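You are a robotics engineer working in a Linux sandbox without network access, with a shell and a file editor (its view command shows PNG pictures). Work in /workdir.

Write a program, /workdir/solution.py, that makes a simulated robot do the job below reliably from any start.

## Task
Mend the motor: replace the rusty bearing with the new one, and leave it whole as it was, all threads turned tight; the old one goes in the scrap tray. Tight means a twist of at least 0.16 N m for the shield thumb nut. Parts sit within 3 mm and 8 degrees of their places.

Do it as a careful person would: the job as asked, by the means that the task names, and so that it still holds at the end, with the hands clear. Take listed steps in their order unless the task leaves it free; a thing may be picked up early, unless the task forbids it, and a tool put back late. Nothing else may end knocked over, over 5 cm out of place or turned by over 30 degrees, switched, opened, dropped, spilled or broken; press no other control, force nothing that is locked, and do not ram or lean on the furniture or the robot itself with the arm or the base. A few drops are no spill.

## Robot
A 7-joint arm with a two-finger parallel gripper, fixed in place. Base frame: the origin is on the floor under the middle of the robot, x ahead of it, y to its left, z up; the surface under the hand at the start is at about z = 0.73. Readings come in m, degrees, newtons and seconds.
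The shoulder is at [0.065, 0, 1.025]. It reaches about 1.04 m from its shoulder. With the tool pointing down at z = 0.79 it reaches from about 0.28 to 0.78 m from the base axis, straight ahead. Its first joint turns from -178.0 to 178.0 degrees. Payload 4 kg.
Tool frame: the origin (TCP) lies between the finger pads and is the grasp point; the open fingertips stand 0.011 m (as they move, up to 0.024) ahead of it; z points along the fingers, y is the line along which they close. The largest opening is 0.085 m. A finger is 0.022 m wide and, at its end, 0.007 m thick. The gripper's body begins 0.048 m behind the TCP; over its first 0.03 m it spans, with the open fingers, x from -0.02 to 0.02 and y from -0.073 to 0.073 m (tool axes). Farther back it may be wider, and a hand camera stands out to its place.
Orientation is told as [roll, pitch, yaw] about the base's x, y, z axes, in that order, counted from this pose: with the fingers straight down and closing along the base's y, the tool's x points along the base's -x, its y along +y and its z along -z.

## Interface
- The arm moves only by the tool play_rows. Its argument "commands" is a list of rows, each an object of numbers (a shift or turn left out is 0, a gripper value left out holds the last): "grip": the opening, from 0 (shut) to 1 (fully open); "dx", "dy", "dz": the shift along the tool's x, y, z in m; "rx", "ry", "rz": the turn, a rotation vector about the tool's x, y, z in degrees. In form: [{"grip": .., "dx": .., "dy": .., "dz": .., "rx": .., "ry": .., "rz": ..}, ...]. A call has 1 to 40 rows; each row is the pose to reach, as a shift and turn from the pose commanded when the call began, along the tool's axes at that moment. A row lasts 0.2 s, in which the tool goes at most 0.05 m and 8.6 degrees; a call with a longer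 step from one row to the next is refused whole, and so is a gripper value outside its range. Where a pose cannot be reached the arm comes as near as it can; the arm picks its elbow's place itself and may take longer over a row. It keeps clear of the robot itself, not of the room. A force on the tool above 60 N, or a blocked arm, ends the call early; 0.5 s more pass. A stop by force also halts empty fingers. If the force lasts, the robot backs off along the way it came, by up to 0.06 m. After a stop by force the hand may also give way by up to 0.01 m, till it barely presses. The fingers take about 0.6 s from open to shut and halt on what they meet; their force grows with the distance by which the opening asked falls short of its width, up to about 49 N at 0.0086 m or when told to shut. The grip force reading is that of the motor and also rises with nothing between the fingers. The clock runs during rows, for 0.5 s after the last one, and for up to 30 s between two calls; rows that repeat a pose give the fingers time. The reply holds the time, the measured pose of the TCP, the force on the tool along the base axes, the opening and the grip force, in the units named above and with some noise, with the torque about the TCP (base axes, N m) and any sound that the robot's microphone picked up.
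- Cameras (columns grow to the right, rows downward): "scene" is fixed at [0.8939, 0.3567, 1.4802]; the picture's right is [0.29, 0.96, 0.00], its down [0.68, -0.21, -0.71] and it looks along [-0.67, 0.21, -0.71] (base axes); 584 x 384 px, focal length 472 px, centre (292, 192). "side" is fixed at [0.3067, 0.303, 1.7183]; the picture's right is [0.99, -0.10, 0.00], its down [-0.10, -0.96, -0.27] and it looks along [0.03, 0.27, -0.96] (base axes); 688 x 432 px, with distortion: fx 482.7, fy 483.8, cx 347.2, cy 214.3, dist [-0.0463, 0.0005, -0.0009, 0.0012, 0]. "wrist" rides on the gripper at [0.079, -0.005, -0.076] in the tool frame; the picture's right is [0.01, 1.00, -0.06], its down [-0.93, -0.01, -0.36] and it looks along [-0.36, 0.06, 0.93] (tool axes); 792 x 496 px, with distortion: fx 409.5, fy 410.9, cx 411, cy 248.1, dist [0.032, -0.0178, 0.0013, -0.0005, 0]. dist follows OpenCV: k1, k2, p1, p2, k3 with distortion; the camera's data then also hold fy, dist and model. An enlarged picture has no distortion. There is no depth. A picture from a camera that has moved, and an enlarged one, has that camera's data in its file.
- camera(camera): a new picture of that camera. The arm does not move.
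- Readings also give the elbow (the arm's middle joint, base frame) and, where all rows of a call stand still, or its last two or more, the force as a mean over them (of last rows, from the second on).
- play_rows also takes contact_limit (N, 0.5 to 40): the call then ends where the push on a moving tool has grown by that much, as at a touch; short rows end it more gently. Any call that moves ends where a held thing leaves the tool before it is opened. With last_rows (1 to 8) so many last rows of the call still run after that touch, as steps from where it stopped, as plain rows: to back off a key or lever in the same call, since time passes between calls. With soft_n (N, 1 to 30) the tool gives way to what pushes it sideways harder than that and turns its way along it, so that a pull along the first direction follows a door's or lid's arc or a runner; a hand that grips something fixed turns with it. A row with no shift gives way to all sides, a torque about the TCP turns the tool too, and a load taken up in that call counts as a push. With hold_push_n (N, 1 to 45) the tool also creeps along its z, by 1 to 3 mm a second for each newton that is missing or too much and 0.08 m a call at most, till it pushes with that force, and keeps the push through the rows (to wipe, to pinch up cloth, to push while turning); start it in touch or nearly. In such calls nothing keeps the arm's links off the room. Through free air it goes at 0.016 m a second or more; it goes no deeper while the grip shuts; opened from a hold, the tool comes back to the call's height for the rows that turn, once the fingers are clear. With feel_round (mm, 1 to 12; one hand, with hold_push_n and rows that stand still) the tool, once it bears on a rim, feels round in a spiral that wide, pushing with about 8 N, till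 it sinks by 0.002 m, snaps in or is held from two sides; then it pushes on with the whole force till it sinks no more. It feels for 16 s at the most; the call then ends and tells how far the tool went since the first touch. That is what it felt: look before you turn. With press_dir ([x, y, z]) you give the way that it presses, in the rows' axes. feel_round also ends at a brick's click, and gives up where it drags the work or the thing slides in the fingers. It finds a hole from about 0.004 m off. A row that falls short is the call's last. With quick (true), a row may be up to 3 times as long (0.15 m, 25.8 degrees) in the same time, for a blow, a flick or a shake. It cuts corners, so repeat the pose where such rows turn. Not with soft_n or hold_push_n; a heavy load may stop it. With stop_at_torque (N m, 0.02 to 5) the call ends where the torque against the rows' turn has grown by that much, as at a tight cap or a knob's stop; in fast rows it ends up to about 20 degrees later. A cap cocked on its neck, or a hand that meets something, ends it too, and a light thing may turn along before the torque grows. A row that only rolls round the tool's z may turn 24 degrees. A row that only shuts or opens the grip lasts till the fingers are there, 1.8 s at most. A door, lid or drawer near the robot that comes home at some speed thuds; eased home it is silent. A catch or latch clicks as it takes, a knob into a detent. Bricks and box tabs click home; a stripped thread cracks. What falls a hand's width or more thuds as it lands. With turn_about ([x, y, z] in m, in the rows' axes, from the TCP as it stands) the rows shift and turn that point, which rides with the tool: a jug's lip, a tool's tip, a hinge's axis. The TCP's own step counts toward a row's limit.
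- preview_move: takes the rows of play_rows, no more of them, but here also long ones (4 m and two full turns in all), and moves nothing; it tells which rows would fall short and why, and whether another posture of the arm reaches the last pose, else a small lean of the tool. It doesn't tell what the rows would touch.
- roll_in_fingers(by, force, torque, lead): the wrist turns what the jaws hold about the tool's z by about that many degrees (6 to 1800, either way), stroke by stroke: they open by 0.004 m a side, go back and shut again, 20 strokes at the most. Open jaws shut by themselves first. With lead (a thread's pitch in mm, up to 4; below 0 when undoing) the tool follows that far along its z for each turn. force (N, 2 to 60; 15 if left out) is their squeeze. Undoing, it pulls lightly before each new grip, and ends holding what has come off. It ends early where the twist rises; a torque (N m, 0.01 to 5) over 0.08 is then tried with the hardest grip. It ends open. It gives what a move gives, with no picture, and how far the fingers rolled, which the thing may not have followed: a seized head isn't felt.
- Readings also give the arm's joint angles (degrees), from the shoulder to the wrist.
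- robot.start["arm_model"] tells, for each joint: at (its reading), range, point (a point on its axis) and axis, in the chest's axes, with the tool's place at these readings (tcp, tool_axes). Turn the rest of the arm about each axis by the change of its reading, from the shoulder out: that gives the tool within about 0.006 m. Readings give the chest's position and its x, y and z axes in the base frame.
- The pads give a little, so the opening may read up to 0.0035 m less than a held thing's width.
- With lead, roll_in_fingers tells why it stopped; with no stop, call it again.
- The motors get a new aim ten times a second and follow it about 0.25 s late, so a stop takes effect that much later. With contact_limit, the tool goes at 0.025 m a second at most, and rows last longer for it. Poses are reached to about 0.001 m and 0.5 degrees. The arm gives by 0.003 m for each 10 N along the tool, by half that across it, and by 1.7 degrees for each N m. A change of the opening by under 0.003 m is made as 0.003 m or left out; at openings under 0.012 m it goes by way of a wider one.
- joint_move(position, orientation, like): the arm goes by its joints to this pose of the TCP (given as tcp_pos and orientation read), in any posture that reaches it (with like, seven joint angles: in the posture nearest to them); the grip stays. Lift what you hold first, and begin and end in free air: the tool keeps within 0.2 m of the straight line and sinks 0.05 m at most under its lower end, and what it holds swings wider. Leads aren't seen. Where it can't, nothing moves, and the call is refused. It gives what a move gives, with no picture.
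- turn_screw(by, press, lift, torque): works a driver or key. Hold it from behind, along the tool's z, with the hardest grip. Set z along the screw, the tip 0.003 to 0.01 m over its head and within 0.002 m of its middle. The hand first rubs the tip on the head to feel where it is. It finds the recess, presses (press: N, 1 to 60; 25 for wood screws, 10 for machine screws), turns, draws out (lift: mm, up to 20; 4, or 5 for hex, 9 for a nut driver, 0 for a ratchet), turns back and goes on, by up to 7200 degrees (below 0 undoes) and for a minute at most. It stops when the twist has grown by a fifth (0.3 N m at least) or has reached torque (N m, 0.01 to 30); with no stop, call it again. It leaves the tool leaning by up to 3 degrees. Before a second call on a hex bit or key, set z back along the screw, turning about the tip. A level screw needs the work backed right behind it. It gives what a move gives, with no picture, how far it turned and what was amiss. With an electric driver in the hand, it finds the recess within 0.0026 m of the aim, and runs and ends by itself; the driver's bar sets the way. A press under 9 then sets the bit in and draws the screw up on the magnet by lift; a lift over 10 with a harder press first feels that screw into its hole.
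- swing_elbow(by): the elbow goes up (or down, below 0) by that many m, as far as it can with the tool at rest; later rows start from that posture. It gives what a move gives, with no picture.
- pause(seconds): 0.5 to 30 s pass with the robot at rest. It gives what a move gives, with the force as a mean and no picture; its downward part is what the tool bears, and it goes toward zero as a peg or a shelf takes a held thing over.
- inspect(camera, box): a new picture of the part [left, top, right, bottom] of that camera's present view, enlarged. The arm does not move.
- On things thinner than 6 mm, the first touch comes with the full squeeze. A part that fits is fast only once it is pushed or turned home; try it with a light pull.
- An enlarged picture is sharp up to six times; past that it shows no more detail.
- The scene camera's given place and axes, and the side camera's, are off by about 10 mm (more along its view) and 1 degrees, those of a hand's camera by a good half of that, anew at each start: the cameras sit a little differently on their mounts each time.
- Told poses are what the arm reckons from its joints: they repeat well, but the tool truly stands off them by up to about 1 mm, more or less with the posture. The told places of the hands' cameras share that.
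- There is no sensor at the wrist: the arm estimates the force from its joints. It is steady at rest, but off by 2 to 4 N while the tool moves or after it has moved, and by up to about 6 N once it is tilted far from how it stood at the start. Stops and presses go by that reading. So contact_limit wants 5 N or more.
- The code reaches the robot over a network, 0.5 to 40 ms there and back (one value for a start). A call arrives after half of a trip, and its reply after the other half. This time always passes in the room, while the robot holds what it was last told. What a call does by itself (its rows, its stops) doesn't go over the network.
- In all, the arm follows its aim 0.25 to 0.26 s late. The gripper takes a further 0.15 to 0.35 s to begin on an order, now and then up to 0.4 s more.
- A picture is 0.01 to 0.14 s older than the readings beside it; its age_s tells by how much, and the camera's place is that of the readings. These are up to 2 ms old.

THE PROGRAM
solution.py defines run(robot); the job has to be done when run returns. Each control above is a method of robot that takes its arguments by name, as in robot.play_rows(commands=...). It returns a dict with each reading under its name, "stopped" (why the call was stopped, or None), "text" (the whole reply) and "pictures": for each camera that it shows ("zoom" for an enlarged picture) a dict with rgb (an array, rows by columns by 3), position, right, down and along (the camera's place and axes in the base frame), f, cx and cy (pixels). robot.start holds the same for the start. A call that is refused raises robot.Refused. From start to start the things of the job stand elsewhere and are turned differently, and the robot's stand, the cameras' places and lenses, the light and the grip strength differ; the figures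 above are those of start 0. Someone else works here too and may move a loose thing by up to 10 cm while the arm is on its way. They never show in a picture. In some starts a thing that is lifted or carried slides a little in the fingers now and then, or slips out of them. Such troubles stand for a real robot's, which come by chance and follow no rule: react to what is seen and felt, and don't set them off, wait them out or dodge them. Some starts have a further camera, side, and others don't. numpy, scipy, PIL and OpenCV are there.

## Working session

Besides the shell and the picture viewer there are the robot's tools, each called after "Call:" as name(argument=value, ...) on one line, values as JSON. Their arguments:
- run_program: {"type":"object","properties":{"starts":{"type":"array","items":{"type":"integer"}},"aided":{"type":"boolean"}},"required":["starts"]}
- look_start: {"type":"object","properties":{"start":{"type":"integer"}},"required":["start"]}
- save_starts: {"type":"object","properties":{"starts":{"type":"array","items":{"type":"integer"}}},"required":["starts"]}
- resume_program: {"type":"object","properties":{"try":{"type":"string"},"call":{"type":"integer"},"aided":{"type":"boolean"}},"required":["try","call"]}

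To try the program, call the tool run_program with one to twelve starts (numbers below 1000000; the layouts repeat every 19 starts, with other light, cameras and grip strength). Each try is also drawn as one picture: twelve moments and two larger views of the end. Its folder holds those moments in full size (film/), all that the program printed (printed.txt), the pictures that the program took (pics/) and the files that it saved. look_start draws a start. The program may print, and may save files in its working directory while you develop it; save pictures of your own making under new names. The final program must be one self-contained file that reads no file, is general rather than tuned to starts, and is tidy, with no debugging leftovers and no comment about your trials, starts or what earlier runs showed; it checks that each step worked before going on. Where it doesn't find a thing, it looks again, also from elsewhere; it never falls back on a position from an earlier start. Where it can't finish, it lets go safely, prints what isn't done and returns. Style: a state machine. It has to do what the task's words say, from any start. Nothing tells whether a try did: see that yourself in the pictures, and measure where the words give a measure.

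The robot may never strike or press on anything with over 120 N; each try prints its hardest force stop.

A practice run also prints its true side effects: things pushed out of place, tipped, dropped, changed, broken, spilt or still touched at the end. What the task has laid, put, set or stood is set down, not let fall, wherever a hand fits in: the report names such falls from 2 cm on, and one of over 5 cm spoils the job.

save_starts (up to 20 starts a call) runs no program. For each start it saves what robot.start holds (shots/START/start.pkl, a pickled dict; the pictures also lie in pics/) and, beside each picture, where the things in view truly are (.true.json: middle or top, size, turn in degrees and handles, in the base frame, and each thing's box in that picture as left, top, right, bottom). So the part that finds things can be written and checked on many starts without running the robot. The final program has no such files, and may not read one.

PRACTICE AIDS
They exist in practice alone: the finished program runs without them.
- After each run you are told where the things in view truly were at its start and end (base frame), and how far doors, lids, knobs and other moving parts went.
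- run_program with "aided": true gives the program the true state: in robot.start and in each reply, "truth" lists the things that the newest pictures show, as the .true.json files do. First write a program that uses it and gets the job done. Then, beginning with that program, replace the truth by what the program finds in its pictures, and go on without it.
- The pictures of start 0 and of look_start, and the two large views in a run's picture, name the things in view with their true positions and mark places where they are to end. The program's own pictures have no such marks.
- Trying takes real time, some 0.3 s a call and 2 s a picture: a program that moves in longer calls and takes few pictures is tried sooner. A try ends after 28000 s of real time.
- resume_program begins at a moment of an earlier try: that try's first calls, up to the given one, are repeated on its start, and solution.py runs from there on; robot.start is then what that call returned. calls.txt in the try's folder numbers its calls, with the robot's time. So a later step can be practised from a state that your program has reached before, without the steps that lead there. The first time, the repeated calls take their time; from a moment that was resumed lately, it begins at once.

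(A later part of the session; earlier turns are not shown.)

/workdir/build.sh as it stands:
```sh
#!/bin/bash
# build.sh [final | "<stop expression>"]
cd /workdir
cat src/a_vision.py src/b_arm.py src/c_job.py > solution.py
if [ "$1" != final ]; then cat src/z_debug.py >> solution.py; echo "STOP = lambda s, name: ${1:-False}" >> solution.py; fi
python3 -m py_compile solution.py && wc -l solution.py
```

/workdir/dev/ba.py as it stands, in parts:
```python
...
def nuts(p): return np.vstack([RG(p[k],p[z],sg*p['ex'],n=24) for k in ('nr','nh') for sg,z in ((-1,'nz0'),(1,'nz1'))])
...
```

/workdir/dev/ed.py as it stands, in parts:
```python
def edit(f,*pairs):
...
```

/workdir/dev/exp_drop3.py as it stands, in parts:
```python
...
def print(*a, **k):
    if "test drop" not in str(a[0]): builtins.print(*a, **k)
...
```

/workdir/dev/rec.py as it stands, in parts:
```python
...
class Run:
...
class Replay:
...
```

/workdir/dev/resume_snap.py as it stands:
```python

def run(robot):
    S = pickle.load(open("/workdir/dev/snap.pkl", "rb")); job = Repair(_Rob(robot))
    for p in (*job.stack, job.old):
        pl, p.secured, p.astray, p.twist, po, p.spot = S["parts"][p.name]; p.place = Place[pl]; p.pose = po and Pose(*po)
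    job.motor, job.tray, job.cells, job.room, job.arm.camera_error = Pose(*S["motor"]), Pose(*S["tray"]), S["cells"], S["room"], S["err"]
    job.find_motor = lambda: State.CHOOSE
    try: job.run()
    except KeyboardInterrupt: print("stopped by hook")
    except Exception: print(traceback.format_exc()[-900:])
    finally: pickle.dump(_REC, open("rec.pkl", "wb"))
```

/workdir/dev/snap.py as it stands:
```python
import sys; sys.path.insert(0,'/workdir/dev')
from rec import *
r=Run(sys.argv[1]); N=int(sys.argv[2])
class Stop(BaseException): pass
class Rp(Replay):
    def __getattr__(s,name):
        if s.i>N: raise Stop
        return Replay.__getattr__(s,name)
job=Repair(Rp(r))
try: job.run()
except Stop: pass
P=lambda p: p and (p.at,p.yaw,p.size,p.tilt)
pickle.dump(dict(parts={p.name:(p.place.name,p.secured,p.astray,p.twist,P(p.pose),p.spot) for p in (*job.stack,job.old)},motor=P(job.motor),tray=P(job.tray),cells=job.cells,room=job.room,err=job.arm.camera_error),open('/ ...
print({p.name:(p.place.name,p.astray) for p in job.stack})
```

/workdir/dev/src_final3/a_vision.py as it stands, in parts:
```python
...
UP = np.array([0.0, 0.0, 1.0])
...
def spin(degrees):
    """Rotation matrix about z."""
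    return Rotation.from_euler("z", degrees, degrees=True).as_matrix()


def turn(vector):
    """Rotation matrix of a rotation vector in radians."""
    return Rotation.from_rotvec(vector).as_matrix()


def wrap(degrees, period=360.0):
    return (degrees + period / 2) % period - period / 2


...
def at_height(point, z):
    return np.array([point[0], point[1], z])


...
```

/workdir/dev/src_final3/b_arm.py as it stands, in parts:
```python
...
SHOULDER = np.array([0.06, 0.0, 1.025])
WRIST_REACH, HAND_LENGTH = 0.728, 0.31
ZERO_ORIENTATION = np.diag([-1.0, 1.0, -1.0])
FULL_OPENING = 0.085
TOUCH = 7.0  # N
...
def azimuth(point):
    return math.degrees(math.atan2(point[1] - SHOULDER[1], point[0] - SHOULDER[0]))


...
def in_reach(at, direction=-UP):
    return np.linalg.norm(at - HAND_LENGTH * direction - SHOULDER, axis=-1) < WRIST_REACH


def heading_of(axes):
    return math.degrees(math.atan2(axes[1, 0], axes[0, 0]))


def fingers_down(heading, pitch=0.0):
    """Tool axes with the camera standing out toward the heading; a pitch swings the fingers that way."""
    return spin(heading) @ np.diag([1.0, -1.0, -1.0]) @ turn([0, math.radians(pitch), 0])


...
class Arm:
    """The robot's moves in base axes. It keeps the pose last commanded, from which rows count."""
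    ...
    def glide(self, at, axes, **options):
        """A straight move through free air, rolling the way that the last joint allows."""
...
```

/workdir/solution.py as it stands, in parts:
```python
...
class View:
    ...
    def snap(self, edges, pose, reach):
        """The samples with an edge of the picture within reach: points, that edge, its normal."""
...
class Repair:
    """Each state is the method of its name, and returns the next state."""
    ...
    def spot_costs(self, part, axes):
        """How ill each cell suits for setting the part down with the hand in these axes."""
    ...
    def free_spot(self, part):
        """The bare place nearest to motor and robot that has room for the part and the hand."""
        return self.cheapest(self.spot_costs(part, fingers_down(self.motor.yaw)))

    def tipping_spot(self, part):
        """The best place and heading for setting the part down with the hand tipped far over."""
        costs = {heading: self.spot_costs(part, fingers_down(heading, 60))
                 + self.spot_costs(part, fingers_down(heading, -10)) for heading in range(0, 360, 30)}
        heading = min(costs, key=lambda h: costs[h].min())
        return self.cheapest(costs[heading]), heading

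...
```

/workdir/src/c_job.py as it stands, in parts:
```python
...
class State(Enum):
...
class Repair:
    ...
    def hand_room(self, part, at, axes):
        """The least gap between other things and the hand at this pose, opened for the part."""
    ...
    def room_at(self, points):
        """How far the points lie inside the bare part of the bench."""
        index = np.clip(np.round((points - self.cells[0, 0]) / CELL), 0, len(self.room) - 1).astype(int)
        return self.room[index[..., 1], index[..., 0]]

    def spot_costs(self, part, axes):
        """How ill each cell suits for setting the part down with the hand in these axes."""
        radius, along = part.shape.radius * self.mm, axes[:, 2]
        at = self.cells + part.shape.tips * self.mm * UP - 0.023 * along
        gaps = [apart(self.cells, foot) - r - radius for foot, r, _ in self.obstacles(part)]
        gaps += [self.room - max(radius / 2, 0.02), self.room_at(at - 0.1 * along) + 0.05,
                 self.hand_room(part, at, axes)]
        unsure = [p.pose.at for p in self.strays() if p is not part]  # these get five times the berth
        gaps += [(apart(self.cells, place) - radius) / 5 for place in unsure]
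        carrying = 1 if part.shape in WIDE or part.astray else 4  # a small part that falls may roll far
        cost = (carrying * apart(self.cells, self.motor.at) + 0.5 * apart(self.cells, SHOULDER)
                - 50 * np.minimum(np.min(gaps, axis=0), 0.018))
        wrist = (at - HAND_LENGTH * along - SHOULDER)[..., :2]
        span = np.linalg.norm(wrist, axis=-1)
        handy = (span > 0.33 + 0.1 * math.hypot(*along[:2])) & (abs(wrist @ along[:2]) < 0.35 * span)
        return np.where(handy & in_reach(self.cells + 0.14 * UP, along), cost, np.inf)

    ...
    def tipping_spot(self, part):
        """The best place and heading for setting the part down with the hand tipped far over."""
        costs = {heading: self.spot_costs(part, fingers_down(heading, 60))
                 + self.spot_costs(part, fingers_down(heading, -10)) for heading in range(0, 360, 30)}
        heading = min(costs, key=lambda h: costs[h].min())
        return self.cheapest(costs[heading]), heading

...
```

```bash
cd /workdir && python3 - <<'E'
import json,glob,math
for s in range(19):
    fs=glob.glob(f'shots/{s}/pics/*.true.json')
    for f in fs:
        t=json.load(open(f))
        t=t if isinstance(t,list) else t.get('things',t)
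        m=[x for x in t if x['name']=='fan motor']
        if m:
            c=m[0].get('centre'); print(s,[round(v,3) for v in c], 'az',round(math.degrees(math.atan2(c[1],c[0]-.06))),'r',round(math.hypot(c[1],c[0]-.06),3),m[0].get('yaw')); break
E
cat runs/067_start362/printed.txt | cut -c1-1200 | head -40; cat dev/rec.py
```

```text
0 [0.254, 0.585, 0.802] az 72 r 0.616 9.0
2 [0.451, 0.468, 0.803] az 50 r 0.61 -8.0
3 [0.378, 0.449, 0.814] az 55 r 0.55 -3.0
4 [0.303, 0.433, 0.81] az 61 r 0.497 -3.0
5 [0.178, 0.554, 0.805] az 78 r 0.566 12.0
7 [0.367, 0.487, 0.808] az 58 r 0.576 5.0
8 [0.264, 0.528, 0.802] az 69 r 0.566 13.0
10 [0.321, -0.492, 0.808] az -62 r 0.557 -105.0
11 [0.323, 0.543, 0.81] az 64 r 0.603 10.0
12 [0.258, 0.576, 0.809] az 71 r 0.609 7.0
13 [0.428, 0.431, 0.809] az 50 r 0.567 -15.0
17 [0.332, 0.478, 0.808] az 60 r 0.55 4.0
18 [0.399, -0.359, 0.792] az -47 r 0.494 -97.0
t: 1068.7
tcp_pos: [-0.1175, 0.6548, 0.9335]
orientation: [-11.6, 54.7, -163.1]
contact_force: [-2.0, -1.3, -1.2]
wrist_torque: [0.24, -0.3, -0.07]
gripper_width: 0.022
grip_force: 51.7
joint angles: [108.2, 73.7, -64.3, 50.8, 109.2, 110.6, -124.4]
elbow: [-0.057, 0.3849, 1.1489]
out of reach, approached as far as the arm can: row 5 (row 5: the arm would meet the robot's body; short by 0.009 m and 3.0 degrees)
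joints allow a turn about the tool's z of: [50.0, -30.0]
chest position: [0.0, -0.0, 1.0247]
chest axes: [[1.0, 0.0001, 0.0], [-0.0001, 1.0, 0.0], [0.0, 0.0, 1.0]]
import sys,pickle,glob,re; sys.path[:0]=['/workdir/src','/workdir/dev']
exec(''.join(open('/workdir/src/'+f).read() for f in('a_vision.py','b_arm.py','c_job.py')))
class Run:
    def __init__(s,name):
        s.d='/workdir/runs/'+name; s.R=pickle.load(open(s.d+'/rec.pkl','rb')); s.log=open(s.d+'/log.txt').read().split('\n')
        files=sorted((f for f in glob.glob(s.d+'/pics/*.png') if not f.split('/')[-1].startswith('000')),key=lambda f:int(f.split('/')[-1].split('_')[0]))
        s.P=[None]; last=s.R[0][2]
        for n,k,r in s.R[1:]:
            if isinstance(r,str): continue
            if n not in('camera','inspect'): last=r
            for p in r['pictures'].values(): s.P.append((p,files[len(s.P)-1] if len(s.P)<=len(files) else None,last))
        l=[x for x in s.log if ' err ' in x]
        s.err=np.array(eval(l[-1].split(' err ')[1].split()[0]))/1000 if l else np.zeros(6)
        s.motor=s.pose(l[-1]) if l else None
    def pose(s,line):
        a=re.search(r'\(([-\d.,]+)\|([-\d.]+)\|([-\d.]+)\|',line); return Pose(np.array(eval(a[1]))/1000,float(a[2]),float(a[3]))
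    def pic(s,i): p,f,_=s.P[i]; return {**p,'rgb':cv2.imread(f)[:,:,::-1].copy()}
    def view(s,i): return View(s.pic(i),s.err)
    def tool(s,i):
        l=s.P[i][2]; return np.array(l['tcp_pos']),Rotation.from_euler('xyz',l['orientation'],degrees=True).as_matrix()@ZERO_ORIENTATION
    def lines(s,key):
        part=state=None
        for x in s.log:
            m=re.search(r'STATE (\w+) (.*) \d+$',x)
            if m: state,part=m[1],m[2]
            elif key in x and ' . ' not in x and 'SETBACK' not in x: yield int(re.search(r' p(\d+)',x)[1]),state,part,x
SH={'cap':CAP,'fan':FAN,'first nut':NUT,'second nut':NUT,'shield':SHIELD,'rusty bearing':BEARING,'new bearing':BEARING}
def draw(v,items,w=440,text=''):
    im=v.rgb.astype(np.uint8).copy()
    for e,p,c in items:
        for u in v.project(p.point(e[:,:3])): cv2.circle(im,tuple(np.clip(u*16,-1e5,1e5).astype(int)),28,c,-1,cv2.LINE_AA,4)
    im=cv2.resize(im,(w,w*496//792),interpolation=cv2.INTER_AREA); cv2.putText(im,text,(4,14),0,.45,(255,255,0),1); return im
def sheet(ims,cols):
    ims=ims+[ims[0]*0]*(-len(ims)%cols); cv2.imwrite('/tmp/m.png',np.vstack([np.hstack(ims[i:i+cols]) for i in range(0,len(ims),cols)])[:,:,::-1])
class Replay:
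    class Refused(Exception): pass
    def __init__(s,run): s.run=run; s.i=1; s.p=1; s.start=run.R[0][2]
    def __getattr__(s,name):
        def call(**k):
            n,_,r=s.run.R[s.i]; s.i+=1
            assert n==name,(n,name,s.i)
            if isinstance(r,str): raise s.Refused(r)
            r=dict(r); pics={}
            for c in r['pictures']: pics[c]=s.run.pic(s.p); s.p+=1
            r['pictures']=pics; return r
        return call
```

```bash
cd /workdir && cat src/a_vision.py src/b_arm.py > solution.py && cat >> solution.py <<'E'

def path(self, at, axes):
    start, ends = self.aim, (self.aim_axes, axes)
    first, last = map(heading_of, ends)
    wound = self.joints[6] + wrap(first - azimuth(start) - self.joints[6])
    roll = wrap(last - azimuth(at)) - wound + wrap(azimuth(at) - azimuth(start))
    lean, final_lean = (Rotation.from_matrix(a @ fingers_down(heading_of(a)).T).as_rotvec() for a in ends)
    return [(start + f * (at - start), turn(lean + f * (final_lean - lean)) @ fingers_down(first + f * roll), None) for f in np.arange(1, 11) / 10]
def rows_of(self, steps):
    rows = []
    for at, axes, width in steps:
        rotation = Rotation.from_matrix(self.aim_axes.T @ axes).as_rotvec(degrees=True)
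        values = np.r_[(at - self.aim) @ self.aim_axes, rotation].round(6)
        rows.append(dict(zip(("dx", "dy", "dz", "rx", "ry", "rz"), values.tolist())))
    return rows
def run(robot):
    import time
    arm = Arm(robot); arm.joints = robot.start["joint angles"]
    arm.glide(np.array([0.1, 0.52, 0.935]), fingers_down(60))
    print(arm.joints)
    seen = set(); t0 = time.time()
    for az in (120, 107, 90, 60):
        for r in (0.45, 0.55, 0.62, 0.68):
            line = f"az {az} r {r}: "
            for rel in (-100, -80, -60, -40, 40, 60, 80, 100):
                spot = at_height(SHOULDER, 0.745) + spin(az) @ [r, 0, 0]
                axes = fingers_down(az + rel, 60)
                at = spot + 0.012 * UP - 0.02 * axes[:, 2]
                along = axes[:, 2]
                wrist = (at - HAND_LENGTH * along - SHOULDER)[:2]; span = np.linalg.norm(wrist)
                handy = (span > 0.33 + 0.1 * math.hypot(*along[:2])) & (abs(wrist @ along[:2]) < 0.35 * span) & in_reach(spot + 0.14 * UP, along)
                if not handy: continue
                steps = path(arm, at_height(at, 0.935), axes) + [(at, axes, None)]
                try: text = robot.preview_move(commands=rows_of(arm, steps))["text"]
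                except robot.Refused as e: text = "REF " + str(e)
                key = "body" if "body" in text else "short" if "short" in text else "ok"
                if key not in seen: seen.add(key); print(key, "::", text[:700])
                line += f" {rel}:{key}(w{azimuth(at - HAND_LENGTH * along):.0f},{wrist @ along[:2] / span:.2f})"
            print(line)
    print(time.time() - t0)
E
python3 -m py_compile solution.py
```

```text
(no output)
```

Call:
resume_program(try="066_start362", call=608)

```text
start 362: the program ran to its end; ended at 1078 s after 54 calls; force stops 0; side effects: motor nut1 is still touched; picture: runs/068_start362/film.png
truly, at the start (base frame, m): new bearing middle [0.235, 0.486, 0.745], turned 57.0 degrees; motor end shield middle [0.083, 0.636, 0.819], turned 15.0 degrees; motor fan middle [0.082, 0.643, 0.846], turned 15.0 degrees; shield thumb nut middle [0.143, 0.652, 0.822], turned 15.0 degrees; shaft cap middle [0.083, 0.636, 0.876], turned 15.0 degrees; motor scrap top [0.368, 0.616, 0.755], turned 15.0 degrees; fan motor middle [0.083, 0.636, 0.815], turned 15.0 degrees; motor job board middle [0.086, 0.627, 0.746], turned 15.0 degrees; scrap tray middle [0.368, 0.616, 0.762], turned 15.0 degrees
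truly, at the end (base frame, m): new bearing middle [0.082, 0.638, 0.818], turned 149.0 degrees; motor end shield middle [0.082, 0.638, 0.819], turned 15.0 degrees; motor fan middle [-0.071, 0.505, 0.774], turned 15.0 degrees; shield thumb nut middle [0.023, 0.622, 0.822], turned -151.0 degrees; shield thumb nut middle [0.101, 0.52, 0.914], turned 133.0 degrees; shaft cap middle [0.222, 0.617, 0.759], turned -127.0 degrees; rusty bearing middle [0.369, 0.619, 0.76], turned 110.0 degrees; motor scrap top [0.367, 0.617, 0.755], turned 15.0 degrees; fan motor middle [0.082, 0.638, 0.815], turned 15.0 degrees; motor job board middle [0.085, 0.628, 0.746], turned 15.0 degrees; scrap tray middle [0.367, 0.617, 0.762], turned 15.0 degrees; motor leaflet middle [0.111, 0.932, 0.873], turned 21.0 degrees
[72.1, 36.1, -23.1, 79.9, 14.7, 66.8, -36.9]
az 120 r 0.45: 
body :: would fall short: row 9, 10, 11 (row 9: the arm would meet the robot's body; short by 0.033 m and 6.0 degrees; another posture of the arm reaches the last pose)
ok :: every row is in reach
az 120 r 0.55:  -80:body(w149,-0.29) -60:body(w151,-0.02) 60:ok(w89,-0.02) 80:ok(w91,-0.29)
az 120 r 0.62:  -80:body(w146,-0.24) -60:body(w147,0.04) 60:ok(w93,0.04) 80:ok(w94,-0.24)
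az 120 r 0.68:  -80:body(w144,-0.21) -60:body(w145,0.08) 60:ok(w95,0.08) 80:ok(w96,-0.21)
az 107 r 0.45: 
az 107 r 0.55:  -80:body(w136,-0.29) -60:ok(w138,-0.02) 60:ok(w76,-0.02) 80:ok(w78,-0.29)
az 107 r 0.62:  -80:body(w133,-0.24) -60:ok(w134,0.04) 60:ok(w80,0.04) 80:ok(w81,-0.24)
az 107 r 0.68:  -80:body(w131,-0.21) -60:ok(w132,0.08) 60:ok(w82,0.08) 80:ok(w83,-0.21)
az 90 r 0.45: 
az 90 r 0.55:  -80:ok(w119,-0.29) -60:ok(w121,-0.02) 60:ok(w59,-0.02) 80:ok(w61,-0.29)
az 90 r 0.62:  -80:ok(w116,-0.24) -60:ok(w117,0.04) 60:ok(w63,0.04) 80:ok(w64,-0.24)
az 90 r 0.68:  -80:ok(w114,-0.21) -60:ok(w115,0.08) 60:ok(w65,0.08) 80:ok(w66,-0.21)
az 60 r 0.45: 
az 60 r 0.55:  -80:ok(w89,-0.29) -60:ok(w91,-0.02) 60:ok(w29,-0.02) 80:ok(w31,-0.29)
az 60 r 0.62:  -80:ok(w86,-0.24) -60:ok(w87,0.04) 60:ok(w33,0.04) 80:ok(w34,-0.24)
az 60 r 0.68:  -80:ok(w84,-0.21) -60:ok(w85,0.08) 60:ok(w35,0.08) 80:ok(w36,-0.21)
6.911400079727173
```

```bash
cd /workdir && python3 - <<'E'
import sys; sys.path.insert(0,'dev')
from ed import edit
edit('b_arm.py',("WRIST_REACH, HAND_LENGTH = 0.728, 0.31\n","WRIST_REACH, HAND_LENGTH = 0.728, 0.31\nWRIST_SWEEP = 115  # degrees to either side; farther round, the arm may meet the robot's body\n"))
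edit('c_job.py',
("        return np.where(handy & in_reach(","        handy &= wrist[..., 0] > span * math.cos(math.radians(WRIST_SWEEP))\n        return np.where(handy & in_reach("),
('        """The best place and heading for setting the part down with the hand tipped far over."""\n','        """A good place and heading for setting the part down with the hand tipped; retries vary them."""\n'),
("        heading = min(costs, key=lambda h: costs[h].min())\n",
"""        ranked = sorted(costs, key=lambda h: costs[h].min())
        good = [h for h in ranked if costs[h].min() <= costs[ranked[0]].min() + 0.5]
        retries = self.setbacks[State.TURN_UP, part] + self.setbacks[State.TURN_OVER, part]
        heading = good[retries % len(good)]
"""))
E
./build.sh 'name=="survey"'; diff src/c_job.py dev/src_final3/c_job.py; sed -n 560,606p runs/066_start362/calls.txt | tr '\n' ';'
```

```text
1786 solution.py
546d545
<         handy &= wrist[..., 0] > span * math.cos(math.radians(WRIST_SWEEP))
557c556
<         """A good place and heading for setting the part down with the hand tipped; retries vary them."""
---
>         """The best place and heading for setting the part down with the hand tipped far over."""
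560,563c559
<         ranked = sorted(costs, key=lambda h: costs[h].min())
<         good = [h for h in ranked if costs[h].min() <= costs[ranked[0]].min() + 0.5]
<         retries = self.setbacks[State.TURN_UP, part] + self.setbacks[State.TURN_OVER, part]
<         heading = good[retries % len(good)]
---
>         heading = min(costs, key=lambda h: costs[h].min())
560 997.9 s pause;561 997.9 s camera;562 998.2 s inspect;563 999.5 s play_rows;564 1000.5 s play_rows;565 1001.4 s play_rows;566 1002.7 s play_rows;567 1004.6 s play_rows;568 1005.8 s play_rows;569 1006.9 s play_rows;570 1009.4 s play_rows;571 1010.9 s joint_move;572 1011.9 s pause;573 1011.9 s camera;574 1013.0 s play_rows;575 1017.8 s play_rows;576 1018.9 s pause;577 1018.9 s camera;578 1018.9 s inspect;579 1021.1 s play_rows;580 1023.6 s play_rows;581 1024.9 s play_rows;582 1026.0 s pause;583 1026.0 s camera;584 1026.0 s inspect;585 1027.4 s play_rows;586 1028.1 s play_rows;587 1029.5 s play_rows;588 1030.2 s play_rows;589 1031.3 s play_rows;590 1032.1 s joint_move;591 1032.8 s play_rows;592 1033.8 s play_rows;593 1034.8 s pause;594 1034.8 s camera;595 1036.2 s play_rows;596 1041.2 s play_rows;597 1042.2 s pause;598 1042.2 s camera;599 1042.3 s inspect;600 1045.2 s play_rows;601 1047.7 s play_rows;602 1048.4 s play_rows;603 1051.1 s play_rows;604 1052.2 s play_rows;605 1054.0 s play_rows;606 1061.0 s play_rows;
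```

Call:
run_program(starts=[362])

```text
start 362: the program ran to its end; ended at 46 s after 43 calls; force stops 0; side effects: none; picture: runs/069_start362/film.png
truly, at the start (base frame, m): new bearing middle [0.235, 0.486, 0.745], turned 57.0 degrees; motor end shield middle [0.083, 0.636, 0.819], turned 15.0 degrees; motor fan middle [0.082, 0.643, 0.846], turned 15.0 degrees; shield thumb nut middle [0.143, 0.652, 0.822], turned 15.0 degrees; shaft cap middle [0.083, 0.636, 0.876], turned 15.0 degrees; motor scrap top [0.368, 0.616, 0.755], turned 15.0 degrees; fan motor middle [0.083, 0.636, 0.815], turned 15.0 degrees; motor job board middle [0.086, 0.627, 0.746], turned 15.0 degrees; scrap tray middle [0.368, 0.616, 0.762], turned 15.0 degrees
truly, at the end (base frame, m): new bearing middle [0.235, 0.486, 0.745], turned 57.0 degrees; motor end shield middle [0.083, 0.636, 0.819], turned 15.0 degrees; motor fan middle [0.082, 0.643, 0.846], turned 15.0 degrees; shield thumb nut middle [0.143, 0.652, 0.822], turned 15.0 degrees; shaft cap middle [0.083, 0.636, 0.876], turned 15.0 degrees; motor scrap top [0.368, 0.616, 0.755], turned 15.0 degrees; scrap tray middle [0.368, 0.616, 0.762], turned 15.0 degrees; fan motor middle [0.083, 0.636, 0.815], turned 15.0 degrees; motor job board middle [0.086, 0.627, 0.746], turned 15.0 degrees; motor leaflet middle [0.111, 0.932, 0.873], turned 21.0 degrees
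stopped by hook
sim 46.5 real 61 calls 43 pics 14
```

```bash
cd /workdir && python3 dev/snap.py 069_start362 43 && python3 - <<'E'
import pickle, numpy as np, json, glob
S=pickle.load(open('dev/snap.pkl','rb'))
print(S['motor'],S['tray']); 
for k,v in S['parts'].items(): print(k,v)
size=S['motor'][2]; yaw=S['motor'][1]; z=S['motor'][0][2]
P=S['parts']
def pose(at,y=0): return (np.array(at),y,size,(0,0))
P['new bearing']=('MOTOR',True,False,0,pose(S['motor'][0]),None)
P['shield']=('MOTOR',True,False,0,pose(S['motor'][0],yaw),None)
P['first nut']=('MOTOR',True,False,0,pose(S['motor'][0],yaw),None)
P['second nut']=('BENCH',False,True,0,pose(P['second nut'][5],yaw),None)
P['fan']=('BENCH',False,False,P['fan'][3],pose([-0.071,0.505,z],yaw+P['fan'][3]),np.array([-0.071,0.505,z]))
P['cap']=('BENCH',False,False,0,pose([0.222,0.617,z],yaw),np.array([0.222,0.617,z]))
P['rusty bearing']=('TRAY',False,False,0,pose([0.369,0.619,z+.004],0),None)
pickle.dump(S,open('dev/snap.pkl','wb'))
E
./build.sh && cat dev/resume_snap.py >> solution.py
cat > /tmp/cmp.py <<'E'
import sys; sys.path.insert(0,'/workdir/dev')
import rec
from rec import *
import os
from multiprocessing import Pool
class Stop(BaseException): pass
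def one(name):
    try:
        r=Run(name); job=Repair(Replay(r))
        def stop(): raise Stop
        job.take_off=stop
        try: job.run()
        except Stop: pass
        out=[]
        for sweep in (180,115):
            rec.WRIST_SWEEP=sweep
            w=[job.fan,job.shield,job.cap,*job.nuts]
            for p in w: p.spot=None
            for p in w: p.spot=job.free_spot(p)
            t=[]
            for k in range(3):
                job.setbacks[State.TURN_UP,job.nuts[1]]=k
                s,h=job.tipping_spot(job.nuts[1]); c=job.spot_costs(job.nuts[1],fingers_down(h,60))+job.spot_costs(job.nuts[1],fingers_down(h,-10))
                t.append((h,round(float(c.min()),2)))
            out.append((np.array([p.spot for p in w]),t))
        return f"{name} az {azimuth(job.motor.at):.0f} moved {np.abs(out[0][0]-out[1][0]).max():.3f} {out[0][1][0]} -> {out[1][1]}"
    except BaseException as e: return None
names=sorted(os.path.basename(os.path.dirname(f)) for f in glob.glob('/workdir/runs/*/rec.pkl'))[-45:]
with Pool(4) as p:
    for l in p.map(one,names):
        if l: print(l)
E
timeout 500 python3 /tmp/cmp.py 2>&1 | tail -40
```

```text
{'new bearing': ('BENCH', False), 'shield': ('MOTOR', False), 'first nut': ('MOTOR', False), 'second nut': ('MOTOR', False), 'fan': ('MOTOR', False), 'cap': ('MOTOR', False)}
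(array([0.08263545, 0.63732774, 0.75109096]), np.float64(14.979509751530909), np.float64(1.0223857850194242), (np.float64(0.0), np.float64(0.0))) (array([0.36886868, 0.61824501, 0.77209096]), 15.25503158569336, 1.0, (0.0, 0.0))
new bearing ('BENCH', False, False, 0.0, (array([0.23835126, 0.49042256, 0.74501088]), np.float64(0.0), np.float64(1.0223857850194242), (np.float64(0.0), np.float64(0.0))), None)
shield ('MOTOR', True, False, 0.0, None, array([-0.12536455,  0.66532774,  0.75109096]))
first nut ('MOTOR', True, False, 0.0, None, array([0.21463545, 0.55732774, 0.75109096]))
second nut ('MOTOR', True, False, 0.0, None, array([0.21863545, 0.68532774, 0.75109096]))
fan ('MOTOR', True, False, np.float64(0.11270612071789543), None, array([-0.06936455,  0.49732774,  0.75109096]))
cap ('MOTOR', True, False, 0.0, None, array([0.22263545, 0.62132774, 0.75109096]))
rusty bearing ('MOTOR', True, False, 0.0, None, None)
1786 solution.py
SURVEY, cap: list index out of range
RECOVER, cap: list index out of range
RECOVER, cap: list index out of range
RECOVER, cap: list index out of range
RECOVER, cap: list index out of range
RECOVER, cap: list index out of range
RECOVER, cap: list index out of range
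Not done: the new bearing is not in place; the rusty bearing is not in the tray
GIVE_UP, cap: list index out of range
SURVEY, cap: list index out of range
RECOVER, cap: list index out of range
RECOVER, cap: list index out of range
RECOVER, cap: list index out of range
RECOVER, cap: list index out of range
RECOVER, cap: list index out of range
RECOVER, cap: list index out of range
Not done: the new bearing is not in place; the rusty bearing is not in the tray
GIVE_UP, cap: list index out of range
SURVEY, cap: list index out of range
RECOVER, cap: list index out of range
RECOVER, cap: list index out of range
RECOVER, cap: list index out of range
RECOVER, cap: list index out of range
RECOVER, cap: list index out of range
RECOVER, cap: list index out of range
Not done: the new bearing is not in place; the rusty bearing is not in the tray
GIVE_UP, cap: list index out of range
063_start329 az 63 moved 0.000 (30, 1.55) -> [(120, 2.24), (0, 2.41), (150, 2.62)]
063_start344 az 50 moved 0.000 (90, 1.89) -> [(90, 1.89), (330, 2.13), (0, 2.22)]
063_start350 az 69 moved 0.000 (330, 1.14) -> [(330, 1.14), (120, 1.61), (330, 1.14)]
063_start351 az 76 moved 0.000 (150, 1.8) -> [(150, 1.8), (0, 2.08), (150, 1.8)]
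063_start352 az -62 moved 0.000 (210, 1.58) -> [(210, 1.58), (330, 1.71), (0, 1.73)]
063_start353 az 64 moved 0.000 (30, 1.86) -> [(30, 1.86), (120, 2.17), (0, 2.31)]
063_start354 az 71 moved 0.000 (30, 1.29) -> [(0, 1.7), (120, 1.91), (30, 2.19)]
063_start355 az 49 moved 0.000 (120, 0.74) -> [(120, 0.74), (120, 0.74), (120, 0.74)]
063_start356 az 82 moved 0.000 (30, 0.66) -> [(150, 1.34), (150, 1.34), (150, 1.34)]
063_start357 az 58 moved 0.000 (120, 1.46) -> [(120, 1.46), (90, 1.7), (330, 1.82)]
063_start358 az 61 moved 0.000 (330, 0.67) -> [(330, 0.67), (120, 0.7), (330, 0.67)]
063_start359 az 60 moved 0.000 (120, 1.2) -> [(120, 1.2), (330, 1.29), (120, 1.2)]
069_start362 az 88 moved 0.000 (30, 1.21) -> [(30, 1.21), (30, 1.21), (30, 1.21)]
```

Call:
resume_program(try="066_start362", call=592)

```text
start 362: the program ran to its end; ended at 1501 s after 283 calls; force stops 0; side effects: none; picture: runs/070_start362/film.png
truly, at the start (base frame, m): new bearing middle [0.235, 0.486, 0.745], turned 57.0 degrees; motor end shield middle [0.083, 0.636, 0.819], turned 15.0 degrees; motor fan middle [0.082, 0.643, 0.846], turned 15.0 degrees; shield thumb nut middle [0.143, 0.652, 0.822], turned 15.0 degrees; shaft cap middle [0.083, 0.636, 0.876], turned 15.0 degrees; motor scrap top [0.368, 0.616, 0.755], turned 15.0 degrees; fan motor middle [0.083, 0.636, 0.815], turned 15.0 degrees; motor job board middle [0.086, 0.627, 0.746], turned 15.0 degrees; scrap tray middle [0.368, 0.616, 0.762], turned 15.0 degrees
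truly, at the end (base frame, m): new bearing middle [0.083, 0.638, 0.818], turned 149.0 degrees; motor end shield middle [0.082, 0.639, 0.819], turned 15.0 degrees; motor fan middle [0.081, 0.645, 0.846], turned 15.0 degrees; shield thumb nut middle [0.023, 0.622, 0.822], turned -150.0 degrees; shield thumb nut middle [0.142, 0.654, 0.822], turned -74.0 degrees; shaft cap middle [0.083, 0.638, 0.876], turned -127.0 degrees; rusty bearing middle [0.369, 0.62, 0.76], turned 110.0 degrees; motor scrap top [0.367, 0.618, 0.755], turned 15.0 degrees; fan motor middle [0.083, 0.638, 0.815], turned 15.0 degrees; motor job board middle [0.085, 0.628, 0.746], turned 15.0 degrees; motor leaflet middle [0.111, 0.932, 0.873], turned 21.0 degrees; scrap tray middle [0.367, 0.618, 0.762], turned 15.0 degrees
The motor is mended.
```

```bash
cd /workdir && ls runs | tail -4 && diff -r src dev/src_final3 -x __pycache__; grep -E "STATE|SETBACK|CRASH|REFUSED|feel_for" runs/070_start362/log.txt | cut -c1-140
```

```text
067_start362
068_start362
069_start362
070_start362
diff -r -x __pycache__ src/b_arm.py dev/src_final3/b_arm.py
7d6
< WRIST_SWEEP = 115  # degrees to either side; farther round, the arm may meet the robot's body
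diff -r -x __pycache__ src/c_job.py dev/src_final3/c_job.py
546d545
<         handy &= wrist[..., 0] > span * math.cos(math.radians(WRIST_SWEEP))
557c556
<         """A good place and heading for setting the part down with the hand tipped; retries vary them."""
---
>         """The best place and heading for setting the part down with the hand tipped far over."""
560,563c559
<         ranked = sorted(costs, key=lambda h: costs[h].min())
<         good = [h for h in ranked if costs[h].min() <= costs[ranked[0]].min() + 0.5]
<         retries = self.setbacks[State.TURN_UP, part] + self.setbacks[State.TURN_OVER, part]
<         heading = good[retries % len(good)]
---
>         heading = min(costs, key=lambda h: costs[h].min())
   0    0.0 p0   STATE choose  2392
   0    0.0 p0   STATE fetch second nut 2392
  14 1054.3 p3   STATE turn_up second nut 2422
  22 1075.7 p3   STATE choose second nut 2472
  22 1075.7 p3   STATE fetch second nut 2472
  38 1098.3 p7   STATE turn_up second nut 2504
  45 1116.3 p7   STATE choose second nut 2545
  45 1116.3 p7   STATE fetch second nut 2545
  60 1137.2 p10  STATE park second nut 2573
  71 1148.5 p13  STATE choose second nut 2598
  71 1148.5 p13  STATE fetch second nut 2598
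  88 1170.0 p18  STATE mount second nut 2633
 105 1186.3 p22  STATE secure second nut 2676
 111 1193.5 p22    feel_for 7.39
 127 1289.0 p22    feel_for 1.39
 199 1408.0 p34    feel_for 0.39
 200 1409.1 p34  STATE choose second nut 3273
 200 1409.1 p34  STATE fetch fan 3273
 219 1430.5 p39  STATE mount fan 3309
 230 1444.6 p40  STATE secure fan 3364
 235 1450.3 p40    feel_for 0.34
 236 1451.2 p40  STATE choose fan 3381
 236 1451.2 p40  STATE fetch cap 3381
 253 1470.8 p45  STATE mount cap 3416
 263 1480.0 p48  STATE secure cap 3443
 268 1485.5 p48    feel_for 1.00
 274 1490.8 p48  STATE choose cap 3478
 274 1490.8 p48  STATE inspect  3478
```

```bash
cd /workdir && sed -i 's/for sweep in (180,115)/for sweep in (180,int(sys.argv[1]))/' /tmp/cmp.py && for s in 120 125; do echo == $s; timeout 270 python3 /tmp/cmp.py $s 2>&1 | grep " az "; done
```

```text
== 120
== 125
```

```bash
cd /workdir && nproc; uptime; ps aux | grep -c cmp.py; ps aux --sort=-%cpu | head -5 | cut -c1-160; cat /tmp/cmp.py | head -30
```

```text
2
 08:50:42 up 1 day, 11:14,  0 users,  load average: 3.81, 3.61, 1.99
1
USER       PID %CPU %MEM    VSZ   RSS TTY      STAT START   TIME COMMAND
root         1  0.4  0.3  67328 14448 ?        S<Ll Jan04  10:09 /process_api --firecracker-init --addr 0.0.0.0:2024 --max-ws-buffer-size 32768 --block-local-co
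root     18922  0.4  0.0      0     0 ?        I    05:22   0:54 [kdamond.0]
root        15  0.0  0.0      0     0 ?        I    Jan04   0:21 [rcu_preempt]
import sys; sys.path.insert(0,'/workdir/dev')
import rec
from rec import *
import os
from multiprocessing import Pool
class Stop(BaseException): pass
def one(name):
    try:
        r=Run(name); job=Repair(Replay(r))
        def stop(): raise Stop
        job.take_off=stop
        try: job.run()
        except Stop: pass
        out=[]
        for sweep in (180,int(sys.argv[1])):
            rec.WRIST_SWEEP=sweep
            w=[job.fan,job.shield,job.cap,*job.nuts]
            for p in w: p.spot=None
            for p in w: p.spot=job.free_spot(p)
            t=[]
            for k in range(3):
                job.setbacks[State.TURN_UP,job.nuts[1]]=k
                s,h=job.tipping_spot(job.nuts[1]); c=job.spot_costs(job.nuts[1],fingers_down(h,60))+job.spot_costs(job.nuts[1],fingers_down(h,-10))
                t.append((h,round(float(c.min()),2)))
            out.append((np.array([p.spot for p in w]),t))
        return f"{name} az {azimuth(job.motor.at):.0f} moved {np.abs(out[0][0]-out[1][0]).max():.3f} {out[0][1][0]} -> {out[1][1]}"
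    except BaseException as e: return None
names=sorted(os.path.basename(os.path.dirname(f)) for f in glob.glob('/workdir/runs/*/rec.pkl'))[-45:]
with Pool(4) as p:
    for l in p.map(one,names):
```

```bash
cd /workdir && cat > /tmp/cmp2.py <<'E'
import sys; sys.path.insert(0,'/workdir/dev')
import rec
from rec import *
class Stop(BaseException): pass
for name in ('063_start329','063_start354','063_start356','069_start362'):
    r=Run(name); job=Repair(Replay(r))
    def stop(): raise Stop
    job.take_off=stop
    try: job.run()
    except Stop: pass
    for sweep in (180,125,120,115):
        rec.WRIST_SWEEP=sweep
        n=job.nuts[1]; s,h=job.tipping_spot(n); c=job.spot_costs(n,fingers_down(h,60))+job.spot_costs(n,fingers_down(h,-10))
        ax=fingers_down(h,60); at=s+n.shape.tips*job.mm*UP-0.023*ax[:,2]
        print(name,sweep,h,round(float(c.min()),2),'wrist az %.0f'%azimuth(at-HAND_LENGTH*ax[:,2]),'hand room %.3f'%job.hand_room(n,at,ax),'bench room %.3f'%job.room_at(s),flush=True)
E
OMP_NUM_THREADS=1 timeout 500 python3 /tmp/cmp2.py
```

```text
063_start329 180 30 1.55 wrist az 117 hand room 0.025 bench room 0.064
063_start329 125 30 1.55 wrist az 117 hand room 0.025 bench room 0.064
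063_start329 120 30 1.55 wrist az 117 hand room 0.025 bench room 0.064
063_start329 115 120 2.24 wrist az 30 hand room 0.000 bench room 0.046
063_start354 180 30 1.29 wrist az 129 hand room 0.025 bench room 0.068
063_start354 125 0 1.7 wrist az 83 hand room 0.001 bench room 0.028
063_start354 120 0 1.7 wrist az 83 hand room 0.001 bench room 0.028
063_start354 115 0 1.7 wrist az 83 hand room 0.001 bench room 0.028
063_start356 180 30 0.66 wrist az 127 hand room 0.029 bench room 0.078
063_start356 125 150 1.34 wrist az 50 hand room 0.017 bench room 0.034
063_start356 120 150 1.34 wrist az 50 hand room 0.017 bench room 0.034
063_start356 115 150 1.34 wrist az 50 hand room 0.017 bench room 0.034
069_start362 180 30 1.21 wrist az 96 hand room 0.003 bench room 0.049
069_start362 125 30 1.21 wrist az 96 hand room 0.003 bench room 0.049
069_start362 120 30 1.21 wrist az 96 hand room 0.003 bench room 0.049
069_start362 115 30 1.21 wrist az 96 hand room 0.003 bench room 0.049
```

```bash
cd /workdir && sed -i 's/^WRIST_SWEEP = 115/WRIST_SWEEP = 120/' src/b_arm.py && ./build.sh final && awk 'length>110' solution.py; grep -nE "pickle|open\(|truth|traceback|/workdir" solution.py; diff solution.py dev/solution_final3.py; cp solution.py dev/solution_final4.py; rm -rf dev/src_final4; cp -r src dev/src_final4
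```

```text
1726 solution.py
477d476
< WRIST_SWEEP = 120  # degrees to either side; farther round, the arm may meet the robot's body
1235d1233
<         handy &= wrist[..., 0] > span * math.cos(math.radians(WRIST_SWEEP))
1246c1244
<         """A good place and heading for setting the part down with the hand tipped; retries vary them."""
---
>         """The best place and heading for setting the part down with the hand tipped far over."""
1249,1252c1247
<         ranked = sorted(costs, key=lambda h: costs[h].min())
<         good = [h for h in ranked if costs[h].min() <= costs[ranked[0]].min() + 0.5]
<         retries = self.setbacks[State.TURN_UP, part] + self.setbacks[State.TURN_OVER, part]
<         heading = good[retries % len(good)]
---
>         heading = min(costs, key=lambda h: costs[h].min())
```

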